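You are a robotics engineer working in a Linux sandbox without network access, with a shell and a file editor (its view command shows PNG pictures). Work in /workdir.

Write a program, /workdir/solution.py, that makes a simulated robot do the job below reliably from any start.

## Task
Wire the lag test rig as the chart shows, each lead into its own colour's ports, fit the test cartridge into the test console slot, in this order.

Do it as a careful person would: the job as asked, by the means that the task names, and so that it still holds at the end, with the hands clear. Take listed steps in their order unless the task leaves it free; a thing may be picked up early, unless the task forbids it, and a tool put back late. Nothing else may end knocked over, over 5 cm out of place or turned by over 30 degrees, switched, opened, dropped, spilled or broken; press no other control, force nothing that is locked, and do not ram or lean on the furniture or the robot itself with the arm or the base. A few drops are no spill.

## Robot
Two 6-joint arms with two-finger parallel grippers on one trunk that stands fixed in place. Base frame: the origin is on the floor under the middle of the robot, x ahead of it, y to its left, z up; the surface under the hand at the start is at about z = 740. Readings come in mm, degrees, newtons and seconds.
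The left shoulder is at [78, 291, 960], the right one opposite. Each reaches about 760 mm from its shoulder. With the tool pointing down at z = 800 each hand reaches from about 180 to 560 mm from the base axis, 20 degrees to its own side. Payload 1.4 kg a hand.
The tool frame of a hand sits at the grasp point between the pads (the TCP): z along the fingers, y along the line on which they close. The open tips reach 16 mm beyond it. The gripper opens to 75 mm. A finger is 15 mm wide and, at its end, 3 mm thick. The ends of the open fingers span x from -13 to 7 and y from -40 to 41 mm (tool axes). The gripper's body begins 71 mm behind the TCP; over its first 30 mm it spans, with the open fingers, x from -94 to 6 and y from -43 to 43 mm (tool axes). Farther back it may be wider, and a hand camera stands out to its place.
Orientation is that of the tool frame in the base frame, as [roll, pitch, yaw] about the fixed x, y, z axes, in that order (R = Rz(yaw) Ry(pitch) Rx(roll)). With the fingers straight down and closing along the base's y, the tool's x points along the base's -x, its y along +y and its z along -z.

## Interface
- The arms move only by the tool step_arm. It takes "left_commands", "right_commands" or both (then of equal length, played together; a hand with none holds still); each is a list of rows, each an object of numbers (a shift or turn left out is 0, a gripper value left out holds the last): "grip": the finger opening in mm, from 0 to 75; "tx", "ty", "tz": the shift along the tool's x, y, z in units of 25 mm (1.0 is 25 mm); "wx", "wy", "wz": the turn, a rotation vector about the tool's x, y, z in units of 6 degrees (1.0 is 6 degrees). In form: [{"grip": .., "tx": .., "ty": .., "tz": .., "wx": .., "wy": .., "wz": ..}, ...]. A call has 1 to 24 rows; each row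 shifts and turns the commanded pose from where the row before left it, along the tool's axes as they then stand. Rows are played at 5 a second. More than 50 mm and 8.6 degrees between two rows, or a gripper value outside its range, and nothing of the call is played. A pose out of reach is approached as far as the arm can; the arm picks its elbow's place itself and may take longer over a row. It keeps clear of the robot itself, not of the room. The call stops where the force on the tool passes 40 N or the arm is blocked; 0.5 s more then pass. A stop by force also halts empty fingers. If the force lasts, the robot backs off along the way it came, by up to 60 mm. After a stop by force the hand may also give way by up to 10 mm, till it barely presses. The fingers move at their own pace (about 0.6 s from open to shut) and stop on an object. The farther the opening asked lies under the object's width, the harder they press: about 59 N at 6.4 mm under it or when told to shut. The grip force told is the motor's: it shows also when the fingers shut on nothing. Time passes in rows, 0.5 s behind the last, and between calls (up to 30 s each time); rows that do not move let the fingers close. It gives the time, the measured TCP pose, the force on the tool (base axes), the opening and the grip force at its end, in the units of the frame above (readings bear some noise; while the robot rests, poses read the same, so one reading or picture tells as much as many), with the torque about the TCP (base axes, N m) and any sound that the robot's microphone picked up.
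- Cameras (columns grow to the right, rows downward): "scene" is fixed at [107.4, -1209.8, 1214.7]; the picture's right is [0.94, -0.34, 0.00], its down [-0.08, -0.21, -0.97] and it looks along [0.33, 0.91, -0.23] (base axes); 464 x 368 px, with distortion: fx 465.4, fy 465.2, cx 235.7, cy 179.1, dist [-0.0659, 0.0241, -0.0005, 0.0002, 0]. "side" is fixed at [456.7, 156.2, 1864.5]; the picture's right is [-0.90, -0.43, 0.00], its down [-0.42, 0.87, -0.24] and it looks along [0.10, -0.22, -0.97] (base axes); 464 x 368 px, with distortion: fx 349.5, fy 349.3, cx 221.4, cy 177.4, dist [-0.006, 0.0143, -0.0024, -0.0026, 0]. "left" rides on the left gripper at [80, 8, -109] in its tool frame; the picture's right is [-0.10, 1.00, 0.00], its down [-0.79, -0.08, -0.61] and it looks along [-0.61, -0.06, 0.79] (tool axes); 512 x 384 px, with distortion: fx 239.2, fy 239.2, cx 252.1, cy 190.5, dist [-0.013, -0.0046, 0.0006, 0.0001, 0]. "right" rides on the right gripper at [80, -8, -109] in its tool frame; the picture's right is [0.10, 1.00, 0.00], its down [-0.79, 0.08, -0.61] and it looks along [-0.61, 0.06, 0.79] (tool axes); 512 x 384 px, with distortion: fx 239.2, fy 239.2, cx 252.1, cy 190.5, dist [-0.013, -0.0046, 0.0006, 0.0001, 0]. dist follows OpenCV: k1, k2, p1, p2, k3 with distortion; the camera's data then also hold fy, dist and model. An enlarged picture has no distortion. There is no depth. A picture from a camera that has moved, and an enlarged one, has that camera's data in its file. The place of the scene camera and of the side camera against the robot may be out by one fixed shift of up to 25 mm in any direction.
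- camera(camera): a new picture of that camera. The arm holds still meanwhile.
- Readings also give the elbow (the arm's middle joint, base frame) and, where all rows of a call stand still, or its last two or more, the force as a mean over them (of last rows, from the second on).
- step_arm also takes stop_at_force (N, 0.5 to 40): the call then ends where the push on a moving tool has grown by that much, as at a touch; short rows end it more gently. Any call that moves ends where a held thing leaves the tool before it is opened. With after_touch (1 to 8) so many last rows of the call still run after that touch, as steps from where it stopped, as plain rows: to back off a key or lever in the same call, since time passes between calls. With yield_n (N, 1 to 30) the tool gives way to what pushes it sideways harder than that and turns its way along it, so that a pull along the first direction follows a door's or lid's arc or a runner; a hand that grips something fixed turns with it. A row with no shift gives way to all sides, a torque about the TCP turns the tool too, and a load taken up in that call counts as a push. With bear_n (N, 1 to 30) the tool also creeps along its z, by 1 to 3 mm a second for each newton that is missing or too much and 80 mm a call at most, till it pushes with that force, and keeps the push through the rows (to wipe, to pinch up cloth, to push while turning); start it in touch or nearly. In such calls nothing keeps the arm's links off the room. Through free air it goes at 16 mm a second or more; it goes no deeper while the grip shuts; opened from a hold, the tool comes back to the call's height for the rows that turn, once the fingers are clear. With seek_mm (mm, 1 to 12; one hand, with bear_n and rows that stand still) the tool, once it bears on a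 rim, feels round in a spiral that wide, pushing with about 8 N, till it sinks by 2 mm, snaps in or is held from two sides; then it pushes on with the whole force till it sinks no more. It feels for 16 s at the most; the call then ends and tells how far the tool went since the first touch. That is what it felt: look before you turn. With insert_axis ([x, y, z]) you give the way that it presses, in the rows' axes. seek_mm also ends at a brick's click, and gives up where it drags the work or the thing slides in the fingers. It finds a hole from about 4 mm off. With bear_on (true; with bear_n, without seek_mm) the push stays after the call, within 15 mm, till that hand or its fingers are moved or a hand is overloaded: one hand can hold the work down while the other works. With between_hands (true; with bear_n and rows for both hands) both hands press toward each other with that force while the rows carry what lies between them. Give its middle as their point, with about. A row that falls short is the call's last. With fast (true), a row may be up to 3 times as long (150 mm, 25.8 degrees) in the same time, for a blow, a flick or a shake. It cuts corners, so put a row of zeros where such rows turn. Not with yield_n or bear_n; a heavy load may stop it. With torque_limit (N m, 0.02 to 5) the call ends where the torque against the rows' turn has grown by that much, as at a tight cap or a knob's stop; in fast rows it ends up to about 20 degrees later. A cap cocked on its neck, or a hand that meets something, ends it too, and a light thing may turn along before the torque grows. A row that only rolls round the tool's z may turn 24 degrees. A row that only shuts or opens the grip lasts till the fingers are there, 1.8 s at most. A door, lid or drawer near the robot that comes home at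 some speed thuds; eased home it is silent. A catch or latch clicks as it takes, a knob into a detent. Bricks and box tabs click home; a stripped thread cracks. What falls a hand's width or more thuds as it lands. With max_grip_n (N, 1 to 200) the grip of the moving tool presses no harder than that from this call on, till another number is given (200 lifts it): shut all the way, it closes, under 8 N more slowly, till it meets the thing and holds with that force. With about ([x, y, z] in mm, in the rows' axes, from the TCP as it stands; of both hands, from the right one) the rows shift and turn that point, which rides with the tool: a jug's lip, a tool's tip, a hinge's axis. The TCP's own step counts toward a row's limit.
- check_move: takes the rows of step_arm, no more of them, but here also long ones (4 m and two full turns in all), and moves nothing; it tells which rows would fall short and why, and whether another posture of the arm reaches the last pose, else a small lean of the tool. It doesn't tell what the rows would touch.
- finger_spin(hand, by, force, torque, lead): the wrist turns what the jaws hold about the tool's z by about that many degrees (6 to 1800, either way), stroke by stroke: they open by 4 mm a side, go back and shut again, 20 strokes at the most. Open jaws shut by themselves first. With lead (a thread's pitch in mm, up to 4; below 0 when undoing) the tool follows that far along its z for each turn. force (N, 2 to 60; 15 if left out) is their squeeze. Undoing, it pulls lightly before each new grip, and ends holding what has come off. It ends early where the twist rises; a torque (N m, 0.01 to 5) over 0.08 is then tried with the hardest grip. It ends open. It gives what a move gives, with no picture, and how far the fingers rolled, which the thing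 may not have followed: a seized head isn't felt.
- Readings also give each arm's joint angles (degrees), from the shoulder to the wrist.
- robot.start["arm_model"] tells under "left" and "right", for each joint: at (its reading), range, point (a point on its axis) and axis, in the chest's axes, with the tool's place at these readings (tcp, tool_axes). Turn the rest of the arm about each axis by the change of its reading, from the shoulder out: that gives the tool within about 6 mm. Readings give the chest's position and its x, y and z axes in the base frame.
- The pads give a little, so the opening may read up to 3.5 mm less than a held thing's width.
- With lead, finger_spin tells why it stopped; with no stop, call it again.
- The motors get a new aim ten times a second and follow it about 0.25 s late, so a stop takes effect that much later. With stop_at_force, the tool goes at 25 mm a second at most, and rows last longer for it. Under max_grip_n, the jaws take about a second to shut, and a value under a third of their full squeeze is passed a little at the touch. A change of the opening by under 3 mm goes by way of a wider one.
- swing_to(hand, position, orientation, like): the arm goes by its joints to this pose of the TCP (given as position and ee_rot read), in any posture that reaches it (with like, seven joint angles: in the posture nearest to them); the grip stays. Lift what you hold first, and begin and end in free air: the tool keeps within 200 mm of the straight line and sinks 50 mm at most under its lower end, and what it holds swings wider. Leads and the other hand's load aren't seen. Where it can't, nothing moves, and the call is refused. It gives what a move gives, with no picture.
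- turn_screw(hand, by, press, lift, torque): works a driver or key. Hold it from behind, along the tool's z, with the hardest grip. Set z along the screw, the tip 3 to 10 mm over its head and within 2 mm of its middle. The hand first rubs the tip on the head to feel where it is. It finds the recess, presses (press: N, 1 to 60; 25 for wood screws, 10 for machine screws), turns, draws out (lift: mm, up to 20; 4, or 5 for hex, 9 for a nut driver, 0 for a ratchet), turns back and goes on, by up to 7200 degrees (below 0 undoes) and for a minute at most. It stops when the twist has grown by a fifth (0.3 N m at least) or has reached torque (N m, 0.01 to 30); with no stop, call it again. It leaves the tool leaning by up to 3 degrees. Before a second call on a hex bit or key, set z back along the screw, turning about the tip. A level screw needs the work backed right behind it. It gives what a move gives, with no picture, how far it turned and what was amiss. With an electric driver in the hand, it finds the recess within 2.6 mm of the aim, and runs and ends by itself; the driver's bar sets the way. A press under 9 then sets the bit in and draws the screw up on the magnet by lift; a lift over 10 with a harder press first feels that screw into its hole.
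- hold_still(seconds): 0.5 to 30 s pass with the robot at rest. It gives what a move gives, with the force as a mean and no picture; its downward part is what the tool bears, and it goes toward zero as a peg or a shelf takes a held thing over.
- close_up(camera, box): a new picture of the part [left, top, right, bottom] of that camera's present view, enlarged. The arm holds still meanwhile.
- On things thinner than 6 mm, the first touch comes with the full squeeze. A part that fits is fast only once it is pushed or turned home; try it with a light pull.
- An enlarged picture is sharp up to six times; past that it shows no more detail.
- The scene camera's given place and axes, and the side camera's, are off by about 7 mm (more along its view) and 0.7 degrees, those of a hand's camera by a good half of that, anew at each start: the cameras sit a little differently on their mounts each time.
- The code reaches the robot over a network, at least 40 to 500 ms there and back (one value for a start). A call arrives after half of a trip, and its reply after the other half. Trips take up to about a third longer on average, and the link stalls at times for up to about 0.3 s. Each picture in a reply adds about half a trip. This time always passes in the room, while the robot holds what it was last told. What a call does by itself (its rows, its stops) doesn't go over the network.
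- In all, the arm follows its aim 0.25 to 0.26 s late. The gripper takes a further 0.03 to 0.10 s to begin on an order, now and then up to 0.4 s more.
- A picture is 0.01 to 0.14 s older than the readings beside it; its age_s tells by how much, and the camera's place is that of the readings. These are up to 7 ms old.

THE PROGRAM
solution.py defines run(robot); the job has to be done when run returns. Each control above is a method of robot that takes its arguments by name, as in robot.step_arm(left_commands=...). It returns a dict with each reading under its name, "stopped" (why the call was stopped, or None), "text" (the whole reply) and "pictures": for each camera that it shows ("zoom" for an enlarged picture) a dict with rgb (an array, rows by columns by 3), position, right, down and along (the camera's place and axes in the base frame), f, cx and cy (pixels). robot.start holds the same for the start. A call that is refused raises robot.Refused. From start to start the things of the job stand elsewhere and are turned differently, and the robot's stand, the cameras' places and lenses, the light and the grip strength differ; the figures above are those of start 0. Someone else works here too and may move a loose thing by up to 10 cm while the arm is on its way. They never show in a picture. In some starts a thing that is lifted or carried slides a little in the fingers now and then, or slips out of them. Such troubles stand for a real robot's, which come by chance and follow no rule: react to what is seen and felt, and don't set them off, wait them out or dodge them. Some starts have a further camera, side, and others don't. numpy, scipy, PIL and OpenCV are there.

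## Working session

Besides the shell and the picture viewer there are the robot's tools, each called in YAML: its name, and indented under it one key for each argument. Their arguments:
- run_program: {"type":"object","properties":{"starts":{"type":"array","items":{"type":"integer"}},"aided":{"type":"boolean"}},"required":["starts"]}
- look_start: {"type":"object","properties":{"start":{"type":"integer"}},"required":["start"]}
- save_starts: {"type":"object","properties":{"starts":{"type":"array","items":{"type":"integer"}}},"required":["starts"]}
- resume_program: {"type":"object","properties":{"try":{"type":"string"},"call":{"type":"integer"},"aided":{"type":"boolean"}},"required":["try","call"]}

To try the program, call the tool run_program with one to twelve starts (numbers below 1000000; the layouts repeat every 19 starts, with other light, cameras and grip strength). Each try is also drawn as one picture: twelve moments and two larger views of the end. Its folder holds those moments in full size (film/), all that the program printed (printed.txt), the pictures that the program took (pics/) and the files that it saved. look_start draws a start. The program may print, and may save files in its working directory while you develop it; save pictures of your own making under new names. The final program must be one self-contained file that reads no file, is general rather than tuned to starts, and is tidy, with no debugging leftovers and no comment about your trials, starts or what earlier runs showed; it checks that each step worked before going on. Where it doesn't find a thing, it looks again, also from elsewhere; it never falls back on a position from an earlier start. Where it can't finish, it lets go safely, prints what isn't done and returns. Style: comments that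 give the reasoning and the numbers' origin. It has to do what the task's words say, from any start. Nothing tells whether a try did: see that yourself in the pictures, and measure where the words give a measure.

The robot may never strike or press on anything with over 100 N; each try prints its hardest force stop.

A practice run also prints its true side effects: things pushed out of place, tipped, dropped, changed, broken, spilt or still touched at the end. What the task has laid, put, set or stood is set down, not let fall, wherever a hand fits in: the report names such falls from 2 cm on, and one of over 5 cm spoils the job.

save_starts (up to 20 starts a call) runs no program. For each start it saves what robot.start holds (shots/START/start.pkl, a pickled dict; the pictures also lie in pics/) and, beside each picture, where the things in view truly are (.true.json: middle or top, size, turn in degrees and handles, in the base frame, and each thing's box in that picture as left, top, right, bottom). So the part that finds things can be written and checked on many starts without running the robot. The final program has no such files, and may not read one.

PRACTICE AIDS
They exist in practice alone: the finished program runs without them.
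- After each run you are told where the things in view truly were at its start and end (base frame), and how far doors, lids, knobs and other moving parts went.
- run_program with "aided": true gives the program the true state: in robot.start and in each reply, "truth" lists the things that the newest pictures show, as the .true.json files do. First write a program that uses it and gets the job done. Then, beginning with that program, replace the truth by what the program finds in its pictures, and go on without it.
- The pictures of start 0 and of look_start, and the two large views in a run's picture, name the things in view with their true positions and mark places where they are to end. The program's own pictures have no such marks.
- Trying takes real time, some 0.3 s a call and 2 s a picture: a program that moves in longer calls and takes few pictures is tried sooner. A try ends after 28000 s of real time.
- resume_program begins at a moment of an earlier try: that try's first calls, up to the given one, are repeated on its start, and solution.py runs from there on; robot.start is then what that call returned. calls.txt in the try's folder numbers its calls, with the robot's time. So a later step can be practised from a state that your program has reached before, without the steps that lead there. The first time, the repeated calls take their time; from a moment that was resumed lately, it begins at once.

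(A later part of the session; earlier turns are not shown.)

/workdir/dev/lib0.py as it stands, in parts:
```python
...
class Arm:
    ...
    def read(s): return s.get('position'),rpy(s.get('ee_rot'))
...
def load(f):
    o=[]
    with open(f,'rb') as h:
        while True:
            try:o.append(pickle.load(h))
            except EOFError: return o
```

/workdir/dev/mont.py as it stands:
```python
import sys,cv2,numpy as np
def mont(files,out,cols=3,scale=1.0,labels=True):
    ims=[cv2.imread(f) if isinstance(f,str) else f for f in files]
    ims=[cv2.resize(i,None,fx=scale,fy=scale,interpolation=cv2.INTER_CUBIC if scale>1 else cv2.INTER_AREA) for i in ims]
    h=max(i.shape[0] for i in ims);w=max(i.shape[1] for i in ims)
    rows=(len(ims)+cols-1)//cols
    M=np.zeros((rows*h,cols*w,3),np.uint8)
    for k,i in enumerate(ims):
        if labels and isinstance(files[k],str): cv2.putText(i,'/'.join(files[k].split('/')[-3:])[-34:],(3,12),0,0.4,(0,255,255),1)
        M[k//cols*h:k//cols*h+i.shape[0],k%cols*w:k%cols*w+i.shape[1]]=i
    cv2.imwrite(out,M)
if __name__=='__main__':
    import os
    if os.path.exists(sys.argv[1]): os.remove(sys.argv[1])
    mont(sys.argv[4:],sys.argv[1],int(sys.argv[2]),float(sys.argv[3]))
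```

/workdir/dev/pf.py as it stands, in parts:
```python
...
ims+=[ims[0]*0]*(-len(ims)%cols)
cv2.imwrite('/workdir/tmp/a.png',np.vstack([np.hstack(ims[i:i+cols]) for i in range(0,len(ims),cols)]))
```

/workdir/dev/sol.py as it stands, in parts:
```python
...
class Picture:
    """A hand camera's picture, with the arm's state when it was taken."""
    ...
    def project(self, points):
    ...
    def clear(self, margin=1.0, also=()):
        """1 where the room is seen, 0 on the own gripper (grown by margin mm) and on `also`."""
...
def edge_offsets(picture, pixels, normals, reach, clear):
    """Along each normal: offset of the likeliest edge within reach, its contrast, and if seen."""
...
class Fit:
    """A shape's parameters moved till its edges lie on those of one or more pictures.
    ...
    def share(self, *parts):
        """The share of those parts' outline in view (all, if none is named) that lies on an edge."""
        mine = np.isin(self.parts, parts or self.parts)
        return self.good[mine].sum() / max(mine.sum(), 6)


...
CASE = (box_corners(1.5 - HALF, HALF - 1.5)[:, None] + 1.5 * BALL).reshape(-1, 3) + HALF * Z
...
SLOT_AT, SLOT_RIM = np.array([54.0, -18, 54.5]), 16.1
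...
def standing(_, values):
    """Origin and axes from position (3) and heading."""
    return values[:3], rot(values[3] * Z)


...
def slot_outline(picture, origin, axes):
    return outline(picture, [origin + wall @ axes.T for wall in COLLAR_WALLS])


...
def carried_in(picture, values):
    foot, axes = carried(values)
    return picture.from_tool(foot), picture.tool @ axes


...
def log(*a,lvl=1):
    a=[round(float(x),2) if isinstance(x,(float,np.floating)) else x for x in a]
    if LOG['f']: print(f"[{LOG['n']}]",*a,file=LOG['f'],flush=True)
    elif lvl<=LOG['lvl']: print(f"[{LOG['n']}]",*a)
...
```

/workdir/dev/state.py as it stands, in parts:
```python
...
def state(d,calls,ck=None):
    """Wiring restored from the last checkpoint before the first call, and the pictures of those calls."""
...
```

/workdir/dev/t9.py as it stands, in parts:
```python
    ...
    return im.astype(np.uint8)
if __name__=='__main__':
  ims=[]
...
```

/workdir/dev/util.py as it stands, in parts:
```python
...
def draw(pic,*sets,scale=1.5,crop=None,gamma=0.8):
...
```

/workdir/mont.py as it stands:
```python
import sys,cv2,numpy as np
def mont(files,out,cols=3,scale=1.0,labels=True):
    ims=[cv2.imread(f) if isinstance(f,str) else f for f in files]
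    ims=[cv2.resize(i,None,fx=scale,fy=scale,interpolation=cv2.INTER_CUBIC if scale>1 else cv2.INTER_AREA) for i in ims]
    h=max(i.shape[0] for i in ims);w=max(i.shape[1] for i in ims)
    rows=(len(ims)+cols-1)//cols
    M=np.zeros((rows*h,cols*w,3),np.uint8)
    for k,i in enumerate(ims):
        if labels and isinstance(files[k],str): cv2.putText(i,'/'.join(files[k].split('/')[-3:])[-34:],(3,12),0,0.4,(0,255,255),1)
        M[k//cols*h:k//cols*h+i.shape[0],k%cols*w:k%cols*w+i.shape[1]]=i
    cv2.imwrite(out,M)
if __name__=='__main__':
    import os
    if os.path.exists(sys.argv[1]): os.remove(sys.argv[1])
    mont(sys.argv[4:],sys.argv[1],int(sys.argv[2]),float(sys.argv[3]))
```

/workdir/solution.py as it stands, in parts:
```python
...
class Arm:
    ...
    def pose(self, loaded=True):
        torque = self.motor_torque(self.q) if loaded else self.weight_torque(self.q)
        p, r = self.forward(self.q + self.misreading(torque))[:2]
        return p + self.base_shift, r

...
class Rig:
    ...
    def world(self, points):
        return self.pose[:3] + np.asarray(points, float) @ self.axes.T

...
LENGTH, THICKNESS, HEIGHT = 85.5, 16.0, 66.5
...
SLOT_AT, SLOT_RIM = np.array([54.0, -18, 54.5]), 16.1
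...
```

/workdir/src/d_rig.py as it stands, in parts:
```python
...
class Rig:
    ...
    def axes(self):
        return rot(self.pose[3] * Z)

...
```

```bash
cd /workdir && cat src/m_job.py; cat src/c_picture.py; cat build.py
```

```text
# ------------------------------------------------------------------ getting about at the bench
class Workplace:
    """Both arms, what is known of the things on the bench, and safe ways to move and look."""

    def __init__(self, robot):
        self.robot = robot
        self.left, self.right = Arm(robot, "left"), Arm(robot, "right")
        self.rig = Rig([self.left, self.right])
        self.plugged = {}                       # by port: how deep a plug's pin is in it
        self.cartridge = None                   # position and heading, where it last stood
        self.working = self.left                # the one arm that is not parked
        for arm in self.rig.arms:
            self.rig.learn_bench_colour(Picture(robot.start["pictures"][arm.side], arm))

    def look(self, arm):
        return Picture(self.robot.camera(camera=arm.side)["pictures"][arm.side], arm)

    def preview(self, arm):
        """The geometry of the picture that the hand's camera would give now."""
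        p, r = arm.forward(arm.q)[:2]
        right, down, along = (r @ arm.mount_axes).T
        return Picture(dict(self.robot.start["pictures"][arm.side], position=p + r @ arm.mount,
                            right=right, down=down, along=along), arm)

    def zoom(self, arm, point, times):
        view = self.preview(arm)
        half = view.size / times / 2
        middle = np.clip(view.project(point), half, view.size - half)
        box = [int(round(v)) for v in np.r_[middle - half, middle + half]]
        return Picture(self.robot.close_up(camera=arm.side, box=box)["pictures"]["zoom"], arm)

    def park(self, arm):
        """Up, then before its own shoulder. The right hand goes farther out, to leave the left one
        room; on the left there are shelves."""
        p, r = arm.pose()
        arm.move((np.array([np.clip(p[0], 290, 440), p[1], max(p[2], 900)]), r),
                 (np.array([280, 275 if arm is self.left else -420, 980.0]), hand_axes(5)), step=45)

    def use(self, arm):
        if self.working is not arm or not arm.in_step:
            self.park(self.working)
            self.working = arm
        if not arm.in_step:
            arm.get_in_step()

    def travel(self, arm, pose, grip=None):
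        """To the pose by way of a height at which the fingertips pass over cartridge and casings."""
        self.use(arm)
        over = [(np.r_[p[:2], max(p[2], self.rig.bench + 105)], r) for p, r in (arm.pose(), pose)]
        low = pose[0][2] < self.rig.bench + 105
        arm.move(*over, grip=grip, step=40, rest=1 if low else 3, insist=not low)
        if low:
            arm.move(pose, step=16, rest=3)

    def let_go(self, arm):
        p, r = arm.pose()
        if self.rig.local(p)[0] < 15:
            arm.grip(min(arm.gap + 10, 75))
            arm.shift([-6, 0, 30], [-16, 0, 70], step=20, rest=1)
        else:                                   # over the slot the hand can rise only by leaning more
            arm.grip(50)
            arm.move((p + 45 * Z, rot(-6 * Y) @ r), (p + [-70, 0, 60], rot(-6 * Y) @ r), step=12)

    def has_cartridge(self, arm):
        return arm.squeezing and THICKNESS - 3 < arm.gap < THICKNESS + 2

    def draw_back(self):
        """Stop pressing, set down a plug unless it sticks in a port, and rise. The cartridge is kept."""
        arm = self.working
        arm.ease_to(arm.at_rest)
        at = self.rig.local(arm.where(PADS))
        if self.has_cartridge(arm):
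            arm.shift([-4, 0, np.clip(150 - at[2], 0, 20)], step=8)
        elif at[2] < 90 or at[0] > 15 or arm.squeezing:
            if arm.squeezing and arm.gap > 0.4 and at[0] < 4 - HOLD_AT:
                back = -max(0, at[0] + 80) * X
                arm.shift(back, back + (PLUG_RADIUS + 2 - at[2]) * Z, step=6)
            self.let_go(arm)

    def attempt(self, step, *arguments, tries=1):
        """Do a step, drawing back whenever it fails; returns whether it worked."""
        for _ in range(tries):
            try:
                step(*arguments)
                return True
            except (Failed, self.robot.Refused, ValueError) as trouble:     # the last: too little seen for a fit
                print(f"{step.__name__}: {trouble}")
                log("FAILED", step.__name__, trouble)  # DEV
            for _ in range(2):
                with contextlib.suppress(Failed):
                    self.draw_back()
                    break
        return False

    def plugged_line(self, index):
        return self.rig.port(index) - np.arange(4.0, 54 - self.plugged[index], 1.5)[:, None] * self.rig.axes[:, 0]

    def home_pose(self, index, hold, depth=PIN_LENGTH):
        tip, axes = in_hand(hold)
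        return putting(tip, self.rig.port(index) + depth * self.rig.axes[:, 0], self.rig.axes @ axes.T)

    def serves(self, arm, index, hold=np.zeros(5)):
        """Whether the arm reaches the port with 12 mm to spare, which it needs for pressing."""
        own_side = arm.sign * self.rig.port(index)[1] > 0
        return arm.reaches(*self.home_pose(index, hold, PIN_LENGTH + 12), leeway=12 * own_side)

    def room(self, p, r, gap, port=None):
        """The hand's distance, in that pose, from rig, shelf post, cartridge and wired plugs but that port's."""
        rig = self.rig
        along = rig.local(p)[1] + np.arange(-140.0, 140, 2)
        screen = grid(58 * X, Y, np.arange(-560.0, -320, 20), Z, np.arange(70.0, 241, 10))
        post = grid(100 * Y, X, np.arange(-390.0, -300, 20), Z, np.arange(0.0, 400, 20))    # at the bench's corner
        things = [(rig.world(grid(0 * X, Y, along[(along > -680) & (along < 46)], Z, np.array([2, 28, 54.0]))), 0),
                  (rig.world(screen), 0), (rig.world(post), 0)]
        things += [(self.plugged_line(index), 5) for index in self.plugged if index != port]
        if self.cartridge is not None:
            origin, axes = standing(None, self.cartridge)
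            things.append((grid(origin, axes[:, 0], np.linspace(-37, 37, 12), Z, np.linspace(8, 58, 8)), 12))
        points = [points.reshape(-1, 3) for points, _ in things]
        radii = np.repeat([radius for _, radius in things], list(map(len, points)))
        return (hand_clearance((np.vstack(points) - p) @ r, gap) - radii).min()

    def face(self, arm, point, distance, yaw=0.0, tilt=18, aside=0.0):
        """Bring the camera that far from a point, as near that tilt as it gets; returns the tilt, or None.

        The point is kept 17 degrees off the tool's z, in the part of the view above the fingertips.
        What lies beyond it shows between the wide open fingers, or from aside past the shut ones.
        """
        for tilt in sorted(range(2, 65, 4), key=lambda other: abs(other - tilt - 1)):
            axes = hand_axes(tilt - 17, yaw)
            pose = putting(arm.mount + distance * rot(-17 * Y) @ Z, point + aside * Y, axes)
            if arm.reaches(*pose) and self.room(*pose, 75) > 10:
                self.travel(arm, pose, grip=75 if abs(aside) < 50 else 4)
                return tilt
        return None

    def look_around(self, point):
        """A scene from three places: steeply, then more aslant from either side."""
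        arm = self.nearer(point)
        tilt = self.face(arm, point - 20 * X, 270) or 32
        pictures = [self.zoom(arm, point, 1.8)]
        left = np.clip(20 - self.rig.local(point)[1], 0, 100)       # the shelves stand past the console
        for aside in (left, left - 200)[::-arm.sign]:
            self.face(arm, point - 20 * X, 270, tilt=min(tilt + 14, 46), aside=aside)
            pictures.append(self.zoom(arm, point, 1.8))
        return Scene(self, point, pictures)

    def nearer(self, point):
        """The arm on that side; about the middle, the one that is at work anyway."""
        return self.left if point[1] + 30 * self.working.sign > 0 else self.right

    def middle(self, arm):
        """The middle, along the rig, of the seven ports on that arm's side."""
        return -320 + 177 * arm.sign

    def survey(self, arm):
        """Calibrate the arm by looking at the rings in various postures."""
        rig = self.rig
        self.use(arm)
        for x, y, z in [(380, 170, 880), (400, 70, 870), (350, 220, 890), (440, 140, 880)]:
            arm.move((np.array([x, 20 + arm.sign * y, z], float), hand_axes(32)), grip=4, step=45, rest=3)
            if len(rig.sight(self.look(arm))) >= 5:
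                break
        else:
            raise Failed(f"the {arm.side} camera does not find the rig's ports")
        # Before the fronts, outward from the middle, above the bench, pitch, heading outward.
        for x, y, z, pitch, yaw in [(120, -100, 130, 20, 25), (90, -160, 100, 30, -10),
                                    (190, -40, 200, 15, 0), (90, 60, 120, 22, 10),
                                    (110, 110, 130, 32, -30), (170, 50, 120, 25, -55)]:
            arm.move((rig.world([-x, self.middle(arm) + arm.sign * y, z]),
                      hand_axes(pitch, arm.sign * yaw)), step=45, rest=3)
            rig.sight(self.look(arm))
            log("survey", arm.side, rig.pose)  # DEV
        self.see_fingers(arm)

    def see_fingers(self, arm):
        """Fix the camera's place on the hand by the fingertips, seen against the bench."""
        def place(picture, values):
            return picture.from_tool(values[:3]), picture.tool @ rot(values[3] * Z)

        def edges(picture, origin, axes):
            pieces = [origin + piece @ axes.T for piece in finger_pieces(picture.gap, FINGER[:2])]
            points, normals, parts = outline(picture, pieces, 3.0)
            near_tip = (points - origin) @ axes[:, 2] > -9
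            return points[near_tip], normals[near_tip], parts[near_tip]

        for y in (0, -60, 60):
            arm.move((self.rig.world([-190, self.middle(arm) + y, 150]), hand_axes(5)), grip=44, step=45, rest=4)
            picture = self.zoom(arm, self.preview(arm).from_tool(5 * Z), 5)
            view = [(picture, np.ones(picture.rgb.shape[:2], np.float32))]
            fit = max((Fit(view, place, edges, [x, y, 0, 0], [3, 3, 3, 1], 2)
                       for x in (-3, 0, 3) for y in (-2, 0, 2)), key=Fit.share)
            log("fingers", fit.values, fit.share())  # DEV
            if fit.share() > 0.7:
                origin, axes = place(picture, fit.values)
                corners = box_corners((5, -22, -10), (5, 22, 14))[:4]
                self.rig.add(picture, corners, picture.project(origin + corners @ axes.T), 1.0, True)
                log("errors", arm.errors, self.rig.pose)  # DEV
                return
        raise Failed(f"the {arm.side} camera does not make out the fingers")

    def spot_cartridge(self, picture):
        """Note where the cartridge stands, if the picture shows its label."""
        rough = find_label(picture, self.rig.balanced(picture), self.rig.bench)
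        if rough is None:
            return False
        fit = Fit([(picture, picture.clear(2))], standing, cartridge_outline, rough, [4, 4, 0.5, 6], 4)
        log("cartridge", self.rig.local(fit.values[:3]), fit.values[3], fit.share(0), fit.share(1))  # DEV
        if fit.share() > 0.5:
            self.cartridge = fit.values
        return fit.share() > 0.5

    def find_cartridge(self):
        """Look where it last stood, or else before the console; then from other sides and all round."""
        middle = [-150, 20, 0] if self.cartridge is None else self.rig.local(self.cartridge[:3])
        for x, y, yaw in [(0, 0, 70), (0, 0, 0), (0, -20, -50), (-100, -20, 45), (0, -130, -60), (90, -30, 30)]:
            point = self.rig.world(np.clip(middle + np.array([x, y, 45]), [-280, -600, 45], [-80, 50, 45]))
            if self.face(self.left, point, 270, yaw, 30) and self.spot_cartridge(self.zoom(self.left, point, 1.7)):
                return
        raise Failed("the cartridge is not to be seen")


# ------------------------------------------------------------------------------------- pictures
def camera_axes(data):
    return orthonormal(np.array([data["right"], data["down"], data["along"]], float).T)


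class Picture:
    """A hand camera's picture, with the arm's state when it was taken."""

    def __init__(self, data, arm):
        self.arm, self.gap = arm, arm.gap
        self.rgb = np.asarray(data["rgb"], np.float32)
        self.size = np.array(self.rgb.shape[1::-1])
        self.focal = np.array([data["f"], data.get("fy", data["f"])])
        self.centre = np.array([data["cx"], data["cy"]])
        self.dist = data.get("dist", np.zeros(5))
        # The camera's place is told more finely than the joint angles, so these are taken from it.
        axes = camera_axes(data) @ arm.mount_axes.T
        q = arm.inverse(data["position"] - axes @ arm.mount, axes, arm.q)
        self.q = arm.q = arm.q if q is None else q
        self.torque = arm.motor_torque(self.q)
        self.wobble = np.zeros(6)               # joint errors of this picture alone
        self.place()

    def place(self):
        """Work out where hand and camera truly were, from the present calibration."""
        arm = self.arm
        self.true_q = self.q + arm.misreading(self.torque) + self.wobble
        tcp, self.tool, self.joint_axes, joint_points = arm.forward(self.true_q)
        self.tcp, self.joint_points = tcp + arm.base_shift, joint_points + arm.base_shift
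        self.eye = self.tcp + self.tool @ (arm.mount + arm.errors[6:9])
        self.axes = self.tool @ rot(arm.errors[9:12]) @ arm.mount_axes

    def from_tool(self, points):
        return self.tcp + np.asarray(points, float) @ self.tool.T

    def project(self, points):
        local = (points - self.eye) @ self.axes
        x, y = np.moveaxis(local[..., :2] / np.maximum(local[..., 2:], 1.0), -1, 0)
        k1, k2, p1, p2, _ = self.dist
        r2 = np.minimum(x * x + y * y, 2.5)     # past the picture's corner the lens model folds back
        near = r2 < 2.5
        radial = 1 + k1 * r2 + k2 * r2 * r2
        u = x * radial + near * (2 * p1 * x * y + p2 * (r2 + 2 * x * x))
        v = y * radial + near * (2 * p2 * x * y + p1 * (r2 + 2 * y * y))
        return np.stack([u, v], -1) * self.focal + self.centre

    def scale(self, point):
        """Pixels per mm at that point."""
        return self.focal[0] / max((point - self.eye) @ self.axes[:, 2], 1.0)

    def sample(self, pixels, image=None):
        """Values at a two-dimensional array of pixel places; zero outside the picture."""
        pixels = np.clip(pixels, -9, 9999).astype(np.float32)
        return cv2.remap(self.rgb if image is None else image, pixels, None, cv2.INTER_LINEAR)

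    def cover(self, pieces, margin):
        """Mask of what convex pieces (corner points) hide, grown by margin pixels."""
        mask = np.zeros(self.rgb.shape[:2], np.uint8)
        for corners in pieces:
            hull = cv2.convexHull(np.clip(self.project(corners), -9999, 9999).round().astype(np.int32))
            cv2.fillConvexPoly(mask, hull, 1)
            cv2.polylines(mask, [hull], True, 1, 2 * int(margin) + 1)
        return mask

    def clear(self, margin=1.0, also=()):
        """1 where the room is seen, 0 on the own gripper (grown by margin mm) and on `also`."""
        body = box_corners((-94, -48, -95), (6, 48, -62))
        pieces = [self.from_tool(piece) for piece in finger_pieces(self.gap) + [body]]
        mask = 1 - self.cover(pieces + list(also), margin * self.scale(self.tcp))
        mask[[0, -1]] = mask[:, [0, -1]] = 0
        return mask.astype(np.float32)


def disc(radius):
    return cv2.getStructuringElement(cv2.MORPH_ELLIPSE, (2 * round(radius) + 1,) * 2)


def hsv(rgb):
    return np.moveaxis(cv2.cvtColor(rgb.astype(np.float32), cv2.COLOR_RGB2HSV), -1, 0)


def hue_strength(rgb, wanted):
    """Saturation where a balanced pixel has that hue. Yellow is near the bench's, so it is narrow."""
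    hue, saturation, value = hsv(rgb)
    width = 8 if wanted == HUES["yellow"] else 15
    return ramp(abs(wrap(hue - wanted)), 2 * width, width) * saturation * ramp(value, 0, 0.15)


def colour_maps(rgb, scale):
    """From 0 to 1, how much each pixel of a balanced picture looks like each lead, or the bench."""
    rgb = cv2.GaussianBlur(rgb.astype(np.float32), (0, 0), 0.6)
    ratio = rgb / BENCH_RGB
    light = ratio.mean(-1) + 0.01
    cool = (ratio[..., 2] - ratio[..., 0]) / light      # 0 on the beige bench, 0.2 on white or grey
    plain = ramp(np.ptp(ratio, axis=-1) / light, 0.14, 0.08)
    # The light varies twofold across the bench, so brightness is judged against the bench nearby.
    nearby = [ndimage.uniform_filter(image, int(70 * scale)) + 1e-3 for image in (plain * light, plain)]
    light, saturation = light * nearby[1] / nearby[0], hsv(rgb)[1]
    maps = {colour: ramp(hue_strength(rgb, hue) - 0.12 * (colour == "yellow"), 0.18, 0.38)
            for colour, hue in HUES.items()}
    maps["white"] = ramp(cool, 0.05, 0.11) * ramp(saturation, 0.22, 0.14) * ramp(light, 0.95, 1.2)
    maps["black"] = ramp(saturation, 0.4, 0.25) * ramp(light - np.clip(cool, 0, 0.2), 0.4, 0.28)
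    maps["bench"] = cv2.medianBlur((plain * ramp(light, 0.4, 0.6)).astype(np.float32), 5)
    return maps


def peaks(score, floor, spacing):
    """Index tuples of the local maxima above floor, best first."""
    found = np.argwhere((score > floor) & (score == ndimage.maximum_filter(score, spacing)))
    return sorted(map(tuple, found), key=lambda index: -score[index])


import glob,sys,re
final='--final' in sys.argv
extra=[a for a in sys.argv[1:] if a.endswith('.py')]
src=''.join(open(f).read() for f in sorted(glob.glob('/workdir/src/*.py')))
if final:
    src=''.join(l for l in src.splitlines(True) if not l.rstrip().endswith('# DEV')).rstrip()+'\n'
else:
    src+='\n'+open('/workdir/dev/hooks.py').read()
    for f in extra: src+='\n'+open(f).read()
    open('/workdir/dev/sol.py','w').write(src)
open('/workdir/solution.py','w').write(src)
```

```bash
cd /workdir && cat dev/hooks.py; for d in runs/03[0-2]_* runs/02[6-9]_*; do [ -f $d/log.txt ] && echo "$(basename $d) $(grep -E ' slot ' $d/log.txt | sed -E 's/.* slot (\[[^]]*\]) ([0-9.]+) (\[[^]]*\]).*/\2 \3/' | tr '\n' ' ' | tr -s ' ')"; done | cut -c1-200
```

```text
import pickle as _pickle, time as _time, traceback as _tb
np.set_printoptions(precision=2,suppress=True,linewidth=220)
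cv2.setNumThreads(1)
LOG={'f':None,'lvl':1,'n':0,'dbg':None}
def log(*a,lvl=1):
    a=[round(float(x),2) if isinstance(x,(float,np.floating)) else x for x in a]
    if LOG['f']: print(f"[{LOG['n']}]",*a,file=LOG['f'],flush=True)
    elif lvl<=LOG['lvl']: print(f"[{LOG['n']}]",*a)
def dbg(name,*a):
    if LOG['dbg']: LOG['dbg'](name,*a)
class _Rec:
    def __init__(s,robot):
        s.r=robot; s.start=robot.start; s.Refused=robot.Refused; s.f=open('log.pkl','wb'); s.last=robot.start
        _pickle.dump(('start',{},robot.start,None),s.f); LOG['f']=open('log.txt','w')
    def __getattr__(s,n):
        def f(**k):
            if LOG['n']>LOG.get('limit',2500): raise RuntimeError('call limit')
            r=getattr(s.r,n)(**k); s.last=r; LOG['n']+=1
            _pickle.dump((n,k,r,None),s.f); s.f.flush()
            for key in r:
                if 'sound' in key.lower() or 'heard' in key.lower(): log('SOUND',key,r[key])
            return r
        return f
if 'run' in globals():
    _run=run
    def run(robot):
        t=_time.time()
        try: _run(_Rec(robot))
        finally: log('END real',_time.time()-t,'cpu',_time.process_time())

class _P(_pickle.Pickler):
    def persistent_id(s,o):
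        if isinstance(o,type) and globals().get(o.__name__) is o and o.__module__==Failed.__module__: return o.__name__
        if isinstance(o,_Rec): return 'robot'
        if isinstance(o,np.ndarray) and o.size>150000: return 'big'
def ckpt(*state):
    if LOG['f']:
        with open(f"ck_{LOG['n']}.pkl",'wb') as f: _P(f).dump(state)
        log('CKPT')
def restore(robot,path):
    class U(_pickle.Unpickler):
        def persistent_load(s,k): return robot if k=='robot' else None if k=='big' else globals()[k]
    d=path.rsplit('/',1)[0]
    if robot is not None: robot.start=_pickle.load(open(d+'/log.pkl','rb'))[2] if 'arm_model' not in robot.start or 'left' not in robot.start.get('pictures',{}) else robot.start
    return U(open(path,'rb')).load()
030_start1009 0.71 [-0.1 -3.24 11.92] 0.75 [ 2.11 -0.6 -11.85] 0.74 [ 1.79 -0.43 -10.61] 
031_start1009 0.76 [ 2.4 -3.36 13.03] 0.73 [ 1.75 -0.59 -9.09] 
032_start1014 0.62 [ 2.54 4.51 11.04] 0.72 [ 1.38 -1.58 -13.14] 
032_start1015 0.46 [ 0.26 1.05 10.35] 0.66 [ 1.17 0.14 -9.43] 
032_start1019 0.78 [ 5.42 2.11 12.11] 0.71 [ -0.14 -1.02 -13.23] 
032_start1023 0.86 [ 4.64 3.4 13.01] 0.84 [ 0.28 1.36 -4.06] 0.77 [ 0.09 0.98 -11.14] 
032_start1024 0.8 [ 6.13 2.15 13.67] 0.78 [ -0.25 -1.33 -13.19] 
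032_start1025 0.76 [ 8.16 1.15 14.29] 0.92 [ 0.14 1.22 -5.33] 0.95 [ 0.24 1.09 -5.83] 
032_start1027 0.57 [ 3.26 1.21 12. ] 0.84 [ 0.99 -0.11 -7.41] 
032_start1028 0.48 [ 4.29 -3.94 13.77] 0.61 [ 2.03 3.47 -11.35] 
032_start1029 0.84 [ 7.46 3.35 15.98] 0.93 [ 0.34 0.21 -9.71] 
032_start1031 0.92 [ 9.11 5.39 15.49] 0.8 [ -0.18 -0.99 -10.58] 
032_start1032 0.84 [ 6.08 3.18 14.31] 0.94 [ 1.08 -0.49 -10.96] 
032_start1047 0.47 [ 3.82 -2.54 16.46] 0.81 [ 1.69 0.44 -10.61] 
026_start54 
027_start113 0.62 [ 3.39 -0.86 16.69] 0.81 [ 0.5 0.78 -8.41] 
027_start64 0.85 [ 6.26 5.03 15.04] 0.94 [ 1.24 -1.95 -13.67] 
027_start66 0.73 [ 2.14 1.9 13.36] 0.86 [ 0.87 -0.55 -7.2 ] 
027_start67 0.79 [ 6.88 -1.91 13.91] 0.96 [ 0.96 -0.6 -10.5 ] 
027_start68 0.74 [ 5.53 5.1 11.78] 0.7 [ 0.41 -1.47 -9.08] 
027_start70 0.91 [ 7.03 3.67 11.4 ] 0.93 [ 0.57 0.17 -8.27] 
027_start71 0.75 [ 5.26 2.46 13.52] 0.83 [ 0.53 -0.14 -8.83] 
027_start72 0.84 [ 4.93 6.17 13.83] 0.93 [ 0.36 -0.18 -9.42] 
027_start79 0.82 [ 6.6 2.45 14.2 ] 0.93 [ 0.96 -0.44 -11.65] 
027_start81 0.88 [ 8.16 4.43 14.28] 0.83 [-0.27 -0.4 -9.28] 
027_start88 0.88 [10.9 5.04 17.87] 0.72 [-0.4 -0.36 -9.6 ] 
027_start92 0.86 [ 8.41 3.21 17.02] 0.89 [ -0.12 -0.57 -10.94] 
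028_start1000 0.76 [ 6.61 1.85 15.58] 0.83 [ -0.09 -1.48 -13.36] 
028_start1003 0.87 [ 6.94 3.79 18.13] 0.95 [ 0.97 -1.9 -11.67] 
028_start1004 0.81 [ 3.99 2.48 11.15] 0.76 [ -0.25 -0.1 -15.01] 
028_start1005 0.78 [ 3.47 3.64 15.21] 0.71 [ 0.06 1.41 -11.19] 
028_start1006 0.6 [ 4.86 -3.85 12.29] 0.88 [ 0.82 -0.18 -9.73] 
028_start1007 0.45 [ 1.55 -0.66 12.21] 0.79 [ 1.19 -0.02 -9.2 ] 
028_start1008 0.9 [ 2.05 3.34 12.73] 0.96 [ 0.94 -0.57 -10.41] 
028_start1009 0.78 [ 0.19 -4.19 11.51] 0.78 [-0.02 2.73 -4.78] 
028_start1010 0.78 [ 4.93 2.85 14.62] 0.94 [ 0.6 -0.41 -8.01] 
028_start1011 0.69 [ 3.22 3.64 14.52] 0.95 [ 0.97 -0.68 -12.42] 
028_start1012 0.73 [ 4.46 2.18 12.4 ] 0.83 [ 0.21 -0.43 -18.82] 
028_start1013 0.61 [ 1.45 4.52 13.66] 0.92 [ 0.61 -0.49 -10.78] 
029_start1009 0.83 [ 3.64 -3.31 13.61] 0.77 [ 1.86 0.85 -9.55] 0.78 [ 1.74 1.05 -8.03] 
```

```bash
cd /workdir && ls dev | tr '\n' ' '; grep -l "class Replay\|class Fake" dev/*.py
```

```text
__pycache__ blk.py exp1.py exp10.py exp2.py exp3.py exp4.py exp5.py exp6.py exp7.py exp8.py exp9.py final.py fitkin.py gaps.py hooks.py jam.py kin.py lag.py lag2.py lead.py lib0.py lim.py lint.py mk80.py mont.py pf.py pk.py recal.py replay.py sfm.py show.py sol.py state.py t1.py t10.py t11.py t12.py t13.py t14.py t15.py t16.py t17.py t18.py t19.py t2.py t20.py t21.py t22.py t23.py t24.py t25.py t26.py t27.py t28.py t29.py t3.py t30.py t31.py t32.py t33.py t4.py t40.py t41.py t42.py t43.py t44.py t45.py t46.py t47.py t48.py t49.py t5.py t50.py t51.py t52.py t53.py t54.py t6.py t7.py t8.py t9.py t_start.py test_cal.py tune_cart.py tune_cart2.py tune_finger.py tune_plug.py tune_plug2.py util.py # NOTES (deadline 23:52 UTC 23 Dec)
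```

```bash
cd /workdir && cat dev/replay.py dev/state.py dev/util.py; cat dev/t54.py; grep -n -B3 -A12 " enter " runs/032_start1015/log.txt | cut -c1-200
```

```text
from util import *
class R: pass
def replay(d):
    """yield (call number, name, kwargs, Picture) with the commanded pose tracked."""
    L=load(f'/workdir/runs/{d}/log.pkl');r=R();r.start=L[0][2];j=Workplace(r);pics=[]
    for n,(name,k,rep,_) in enumerate(L):
        if name=='step_arm':
            for a in j.rig.arms:
                rows=k.get(a.side+'_commands')
                if rows:
                    p,A=a.command
                    for w in rows:
                        p=p+A@[25*w.get(x,0) for x in('tx','ty','tz')];A=A@rot([6*w.get(x,0) for x in('wx','wy','wz')])
                    a.command=(p,A);q0=np.array(rep[a.side+'_joint angles'])[JOINTS];q=a.inverse(p,A,q0)
                    if rep['stopped'] or q is None: q=q0;a.command=a.forward(q)[:2]
                    a.q_command=q;a.take(rep)
        elif name in('camera','close_up') and k['camera'] in('left','right'):
            a=getattr(j,k['camera']);p=Picture(list(rep['pictures'].values())[0],a);p.n=n;p.kind=name;pics.append(p)
    j.L=L
    return j,pics
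def calibrated(d):
    j,pics=replay(d);j.rig.pose,j.left.errors,j.right.errors=pickle.load(open(f'/workdir/tmp/cal_{d}.pkl','rb'))
    for p in pics:p.place()
    return j,pics
RUNS=['008_start%d'%k for k in(1,2,7,15,18)]+['007_start%d'%k for k in(8,11,16)]
from util import *
class R: pass
def state(d,calls,ck=None):
    """Wiring restored from the last checkpoint before the first call, and the pictures of those calls."""
    D=f'/workdir/runs/{d}';cks=sorted(int(x.split('_')[-1][:-4]) for x in glob.glob(D+'/ck_*.pkl'))
    ck=ck or max([c for c in cks if c<=min(calls)] or cks[:1])
    f=open(D+'/log.pkl','rb');r=R();r.start=pickle.load(f)[2];w=restore(r,f'{D}/ck_{ck}.pkl')[0];j=w.place;pics={}
    if min(calls)<ck:
        ck=0
        for a in j.rig.arms:a.command=(a.tcp.copy(),a.tool.copy())
    for n in range(1,max(calls)+1):
        try: name,k,rep,_=pickle.load(f)
        except EOFError: break
        if n<=ck: continue
        if name=='step_arm':
            for a in j.rig.arms:
                rows=k.get(a.side+'_commands')
                if rows:
                    p,A=a.command
                    for v in rows:
                        p=p+A@[25*v.get(x,0) for x in('tx','ty','tz')];A=A@rot([6*v.get(x,0) for x in('wx','wy','wz')])
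                    a.command=(p,A);q0=np.array(rep[a.side+'_joint angles'])[JOINTS];q=a.inverse(p,A,q0)
                    if rep['stopped'] or q is None: q=q0;a.command=a.forward(q)[:2]
                    a.q_command=q;a.take(rep)
        elif name in('camera','close_up') and n in calls:
            pics[n]=Picture(list(rep['pictures'].values())[0],getattr(j,k['camera']));pics[n].n=n
    return w,list(pics.values())
BGR=dict(yellow=(0,220,220),white=(255,255,255),green=(0,200,0),blue=(255,80,0),red=(0,0,255),black=(130,130,130),purple=(255,0,180))
def plan(scene,*lines,size=384):
    """top view and side view of the carved points"""
    im=np.zeros((size,512,3),np.uint8);pts,cols=scene.cables;c=scene.centre;rig=scene.rig
    def put(P,col):
        for p in np.array(P).reshape(-1,3):
            for u in(((p[1]-c[1])*1.15+190,(p[0]-c[0])*1.15+190),(400+(p[2]-rig.bench)*1.5,(p[0]-c[0])*1.15+190)):
                if 0<=u[0]<512 and 0<=u[1]<size: im[int(u[1]),int(u[0])]=col
    im[:,400]=60;im[:,442]=40;im[min(int((rig.pose[0]-c[0])*1.15+190),size-1)]=60
    for p,k in zip(pts,cols):put(p,BGR[k])
    for l in lines:put(l,(255,255,0))
    return im
def arounds(d):
    """call triples of all look_around pictures in a run"""
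    f=open(f'/workdir/runs/{d}/log.pkl','rb');out=[];n=-1
    while True:
        try:name,k,rep,_=pickle.load(f)
        except EOFError:break
        n+=1
        if name=='close_up' and abs(k['box'][2]-k['box'][0]-512/1.8)<2: out.append(n)
    return [tuple(out[i:i+3]) for i in range(0,len(out)-2,3)]
def scenes(d,only=None):
    """(wiring, pictures) for each look_around, in one pass through the log"""
    D=f'/workdir/runs/{d}';cks=sorted(int(x.split('_')[-1][:-4]) for x in glob.glob(D+'/ck_*.pkl'))
    f=open(D+'/log.pkl','rb');r=R();r.start=pickle.load(f)[2];w=None;n=0;pics=[]
    while True:
        if n in cks: w,col=restore(r,f'{D}/ck_{n}.pkl');j=w.place;pics=[];w.rig.pose[2]-=1.5*(d<'016')
        try: name,k,rep,_=pickle.load(f)
        except EOFError: break
        n+=1
        if w is None: continue
        if name=='step_arm':
            for a in j.rig.arms:
                rows=k.get(a.side+'_commands')
                if rows:
                    p,A=a.command
                    for v in rows:
                        p=p+A@[25*v.get(x,0) for x in('tx','ty','tz')];A=A@rot([6*v.get(x,0) for x in('wx','wy','wz')])
                    a.command=(p,A);q0=np.array(rep[a.side+'_joint angles'])[JOINTS];q=a.inverse(p,A,q0)
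                    if rep['stopped'] or q is None: q=q0;a.command=a.forward(q)[:2]
                    a.q_command=q;a.take(rep)
        elif name=='close_up' and abs(k['box'][2]-k['box'][0]-512/1.8)<2:
            data=list(rep['pictures'].values())[0];p=Picture(data,getattr(j,k['camera']));p.n=n;p.age=data.get('age_s');pics.append(p)
            if len(pics)==3:
                if not only or any(q.n in only for q in pics): yield w,col,pics
                pics=[]
                if only and n>max(only): return
def replay(d):
    """yields (call, arm, q before, joint commands per row, q after, reply) for each step_arm"""
    f=open(f'/workdir/runs/{d}/log.pkl','rb');r=R();r.start=pickle.load(f)[2];arms=[Arm(r,'left'),Arm(r,'right')];n=0
    while True:
        try: name,k,rep,_=pickle.load(f)
        except EOFError: break
        n+=1
        if name!='step_arm': continue
        for a in arms:
            rows=k.get(a.side+'_commands')
            if rows:
                p,A=a.command;q=a.q_command;qs=[q];q0=a.q
                for v in rows:
                    p=p+A@[25*v.get(x,0) for x in('tx','ty','tz')];A=A@rot([6*v.get(x,0) for x in('wx','wy','wz')])
                    q2=a.inverse(p,A,q);q=q if q2 is None else q2;qs.append(q)
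                a.command=(p,A);a.q_command=q;a.take(rep)
                if rep['stopped']: a.q_command=a.q;a.command=a.forward(a.q)[:2]
                yield n,a,q0,np.array(qs),a.q,rep
def centre(p,rig):
    ray=p.axes@np.r_[(p.size/2-p.centre)/p.focal,1];return p.eye+ray*(rig.bench+6-p.eye[2])/ray[2]
Arm.chest=np.array([0,0,960.])
import sys; sys.path.insert(0,'/workdir/dev')
from sol import *
from scipy.spatial import cKDTree
import sol,pickle,glob
from lib0 import load
from mont import mont
def draw(pic,*sets,scale=1.5,crop=None,gamma=0.8):
    im=(255*(pic.rgb/255)**gamma).astype(np.uint8)[...,::-1];o=np.zeros(2)
    if crop is not None:
        c,s=crop;o=np.clip(np.array(c)-s/2,0,np.maximum(pic.size-s,0)).astype(int);im=im[o[1]:o[1]+s,o[0]:o[0]+s]
    im=cv2.resize(im,None,fx=scale,fy=scale,interpolation=cv2.INTER_CUBIC)
    for pts,col in zip(sets,[(255,0,255),(0,255,0),(255,255,0),(0,0,255)]):
        for u in (np.array(pts).reshape(-1,2)-o+.5)*scale-.5:
            u=np.round(u).astype(int)
            if 0<=u[0]<im.shape[1] and 0<=u[1]<im.shape[0]: im[u[1],u[0]]=col;im[u[1],u[0]-1]=col
    return im
import pickle,numpy as np,sys,re,glob
sys.path.insert(0,'/workdir/dev')
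import sol
from sol import *
np.set_printoptions(precision=1,suppress=True,linewidth=200)
out=[]
for d in sorted(glob.glob('/workdir/runs/02[4578]_start*')):
    t=open(d+'/log.txt').read()
    m=re.findall(r'\[(\d+)\] enter (\S+)\n',t)
    if not m or float(m[-1][1])<11: continue
    n0=int(m[-1][0]);n=int(re.findall(r'\[(\d+)\] slot ',t)[-1])
    try: F=restore(None,f'{d}/ck_{n0}.pkl')[0]
    except Exception as e: print(d,e);continue
    p,r=F.arm.command
    f=open(d+'/log.pkl','rb')
    for i in range(n+3):
        e=pickle.load(f)
        if i>n0 and e[0]=='step_arm':
            for x in e[1]['left_commands']:
                p=p+r@np.array([x.get(k,0) for k in ('tx','ty','tz')])*25; r=r@rot(6*np.array([x.get(k,0.) for k in ('wx','wy','wz')]))
            if i==n+1: a=p-e[2]['left_position'];fo=np.array(e[2]['left_wrist_force']);to=np.array(e[2]['left_wrist_torque'])
            if i==n+2: out.append((round(norm(a),1),d[14:],m[-1][1],a,fo,to*10,p-e[2]['left_position'],'out of reach' in e[2]['text'],F.arm.errors[:6]))
for o in sorted(out,key=lambda o:o[0]):print(*o)
782-[574] took 15.2 [ 0.88 -0.    1.84  0.   -0.02  0.  ]
783-[576] carried [ 1.5   0.07  1.24 -0.28 -0.05 -0.03] 0.78 [0.25 0.17 0.47 0.16 0.27 0.25]
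784-[576] CKPT
785:[576] enter 13.5
786-[579] carried [ 1.17  0.25  2.2  -0.72 -0.03 -0.03] 0.88 [0.18 0.17 0.61 0.1  0.24 0.25]
787-[579] slot [ 0.06 -0.42  0.01] 0.46 [ 0.26  1.05 10.35] 0.11 [  2.21  57.52  45.48  65.29  91.32 -89.26]
788-[579]   settle [ 3.2  -1.14 -1.02] [ 0.07 -0.66  0.08]
789-[580]    nudge [ 0.    0.23 -0.   -0.73 -0.26  0.  ] [-0.01  0.23  0.05 -1.48 -0.52 -0.04] [ 0.06  0.12 -1.17  0.51  0.02  0.  ]
790-[580]   settle [-3.26  0.22  0.47] [0.41 0.56 0.19]
791-[581]    nudge [0.   0.   0.   0.72 0.   0.  ] [-0.03  0.02 -0.04  0.79  0.02 -0.  ] [ 0.06  0.12 -1.17  0.51  0.02  0.  ]
792-[581]   settle [ 0.1  -0.23 -0.03] [ 0.37 -0.2   0.16]
793-[584] carried [ 0.89  0.33  1.54 -0.76 -0.02  0.  ] 0.9 [0.21 0.17 0.56 0.11 0.25 0.25]
794-[584] slot [-1.37 -1.37  0.06] 0.66 [ 1.17  0.14 -9.43] 0.09 [  2.13  59.64  45.54  64.3   90.85 -89.08]
795-[597]   align [-5.92 -5.92] 0.0 0.0
796-[597] seat [-0.76  1.1   1.26 -0.05  0.11 -0.13] 0.82 [0.26 0.14 0.13 0.17 0.28 0.32]
797-[600] SOUND heard snap
```

```bash
cd /workdir && python3 build.py && cp final_v1.py solution.py && cat > dev/t55.py <<'E'
"""collect slot pictures"""
from state import *
import re
out=[]
for D in sorted(glob.glob('/workdir/runs/02[4578]_start*')+glob.glob('/workdir/runs/032_start*')):
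    t=open(D+'/log.txt').read();d=D.split('/')[-1]
    m=re.findall(r'\[(\d+)\] enter (\S+)\n',t)
    if not m: continue
    n0=int(m[-1][0]);ns=[int(x) for x in re.findall(r'\[(\d+)\] slot ',t) if int(x)>n0]
    if not ns: continue
    try: F,pics=state(d,ns,n0)
    except Exception as e: print(d,e);continue
    holds={int(a):np.array(b.split(),float) for a,b in re.findall(r'\[(\d+)\] carried \[([^\]]*)\]',t)}
    for k,p in enumerate(pics):
        p.gap=THICKNESS
        out.append(dict(d=d,n=p.n,k=k,hold=holds[p.n],lean=float(m[-1][1]),slot=np.r_[F.rig.world(SLOT_AT),F.rig.pose[3]+90],axes=F.rig.axes,pic={a:(b.astype(np.uint8) if a=='rgb' else b) for a,b in p.__dict__.items() if a!='arm'}))
pickle.dump(out,open('/workdir/tmp/slots.pkl','wb'));print(len(out))
E
cd dev && time python3 t55.py
```

```text
124
real	0m18.200s
user	0m1.710s
sys	0m1.827s
```

```bash
cd /workdir && cat > dev/t56.py <<'E'
from util import *
def data():
    S=pickle.load(open('/workdir/tmp/slots.pkl','rb'))
    for s in S:
        p=Picture.__new__(Picture);p.__dict__.update(s['pic']);p.rgb=p.rgb.astype(np.float32);s['p']=p
    return S
def old(s):
    p=s['p'];foot,axes=carried_in(p,s['hold'])
    view=[(p,p.clear(0.7,[foot+CASE@axes.T]))]
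    return max((Fit(view,standing,slot_outline,s['slot']+np.r_[x*s['axes'][:,0],0],[2,2,.5,.5],2.5) for x in(-4,0,4)),key=Fit.share),view,foot
if __name__=='__main__':
    S=data();R=[]
    for s in S:
        f,view,foot=old(s);s['f']=f;s['view']=view;s['off']=foot-f.values[:3]-SLOT_RIM*Z
    S.sort(key=lambda s:s['f'].share());ims=[]
    for s in S[:16]: print(s['d'],s['n'],s['k'],s['lean'],round(s['f'].share(),2),len(s['f'].good),s['off'],s['f'].values-s['slot'])
    for s in S[:6]:
        p=s['p'];pts,nr,_=slot_outline(p,*standing(None,s['f'].values));px=p.project(pts)
        o,c,seen=edge_offsets(p,px,nr,2,s['view'][0][1]);good=(abs(o)<1.3)&(c>.45)
        im=draw(p,px[seen&~good],px[seen&good],scale=1.6,gamma=.6)[:400];cv2.putText(im,f"{s['d']} {s['n']}",(3,14),0,.5,(0,255,255));ims.append(im)
    cv2.imwrite('/workdir/tmp/a.png',np.vstack([np.hstack(ims[i:i+2]) for i in(0,2,4)]))
E
cd dev && time python3 t56.py
```

```text
028_start1007 572 0 13.5 0.45 121 [ 1.56 -0.66 12.21] [-0.37 -0.91  0.   -0.03]
032_start1015 579 0 13.5 0.46 115 [ 0.26  1.05 10.35] [ 0.06 -0.42  0.01 -0.19]
032_start1047 729 0 15.0 0.47 154 [ 3.81 -2.54 16.46] [ 0.4  -0.66  0.12 -0.16]
032_start1028 716 0 15.0 0.48 159 [ 4.28 -3.94 13.77] [ 0.67 -0.08  0.1  -0.15]
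024_start52 737 0 13.0 0.49 113 [ 4.69  4.05 12.76] [ 0.12 -1.3   0.02 -0.24]
024_start40 639 0 15.0 0.5 141 [ 3.41 -2.69 16.29] [ 0.18 -0.85  0.09 -0.08]
025_start57 556 0 13.5 0.52 139 [ 3.72  0.24 14.01] [-0.32 -2.15  0.06 -0.  ]
025_start65 642 0 13.5 0.53 102 [ 0.8   2.91 11.81] [ 1.   -0.59  0.02 -0.15]
025_start77 576 0 12.0 0.54 115 [2.04 1.22 9.1 ] [-0.85  0.56 -0.04  0.04]
024_start59 646 0 14.5 0.55 163 [ 4.19 -3.98 13.05] [ 0.59 -0.71  0.1  -0.06]
024_start56 828 0 12.0 0.57 154 [ 1.97 -3.22 10.87] [-1.01 -0.17 -0.03  0.05]
032_start1027 589 0 12.0 0.57 126 [ 3.26  1.21 12.01] [-1.    0.89 -0.07  0.17]
028_start1006 792 0 11.5 0.59 174 [ 4.86 -3.85 12.29] [-2.23  0.08  0.03  0.  ]
032_start1028 721 1 15.0 0.61 114 [  2.03   3.48 -11.35] [-0.53 -1.07  0.01 -0.05]
028_start1013 699 0 11.0 0.61 90 [ 1.45  4.51 13.66] [-0.33  0.5  -0.03  0.08]
024_start42 545 0 9.0 0.61 155 [ 2.38  2.68 12.59] [ 1.45 -0.68  0.01  0.02]
real	0m15.898s
user	0m15.716s
sys	0m0.316s
```

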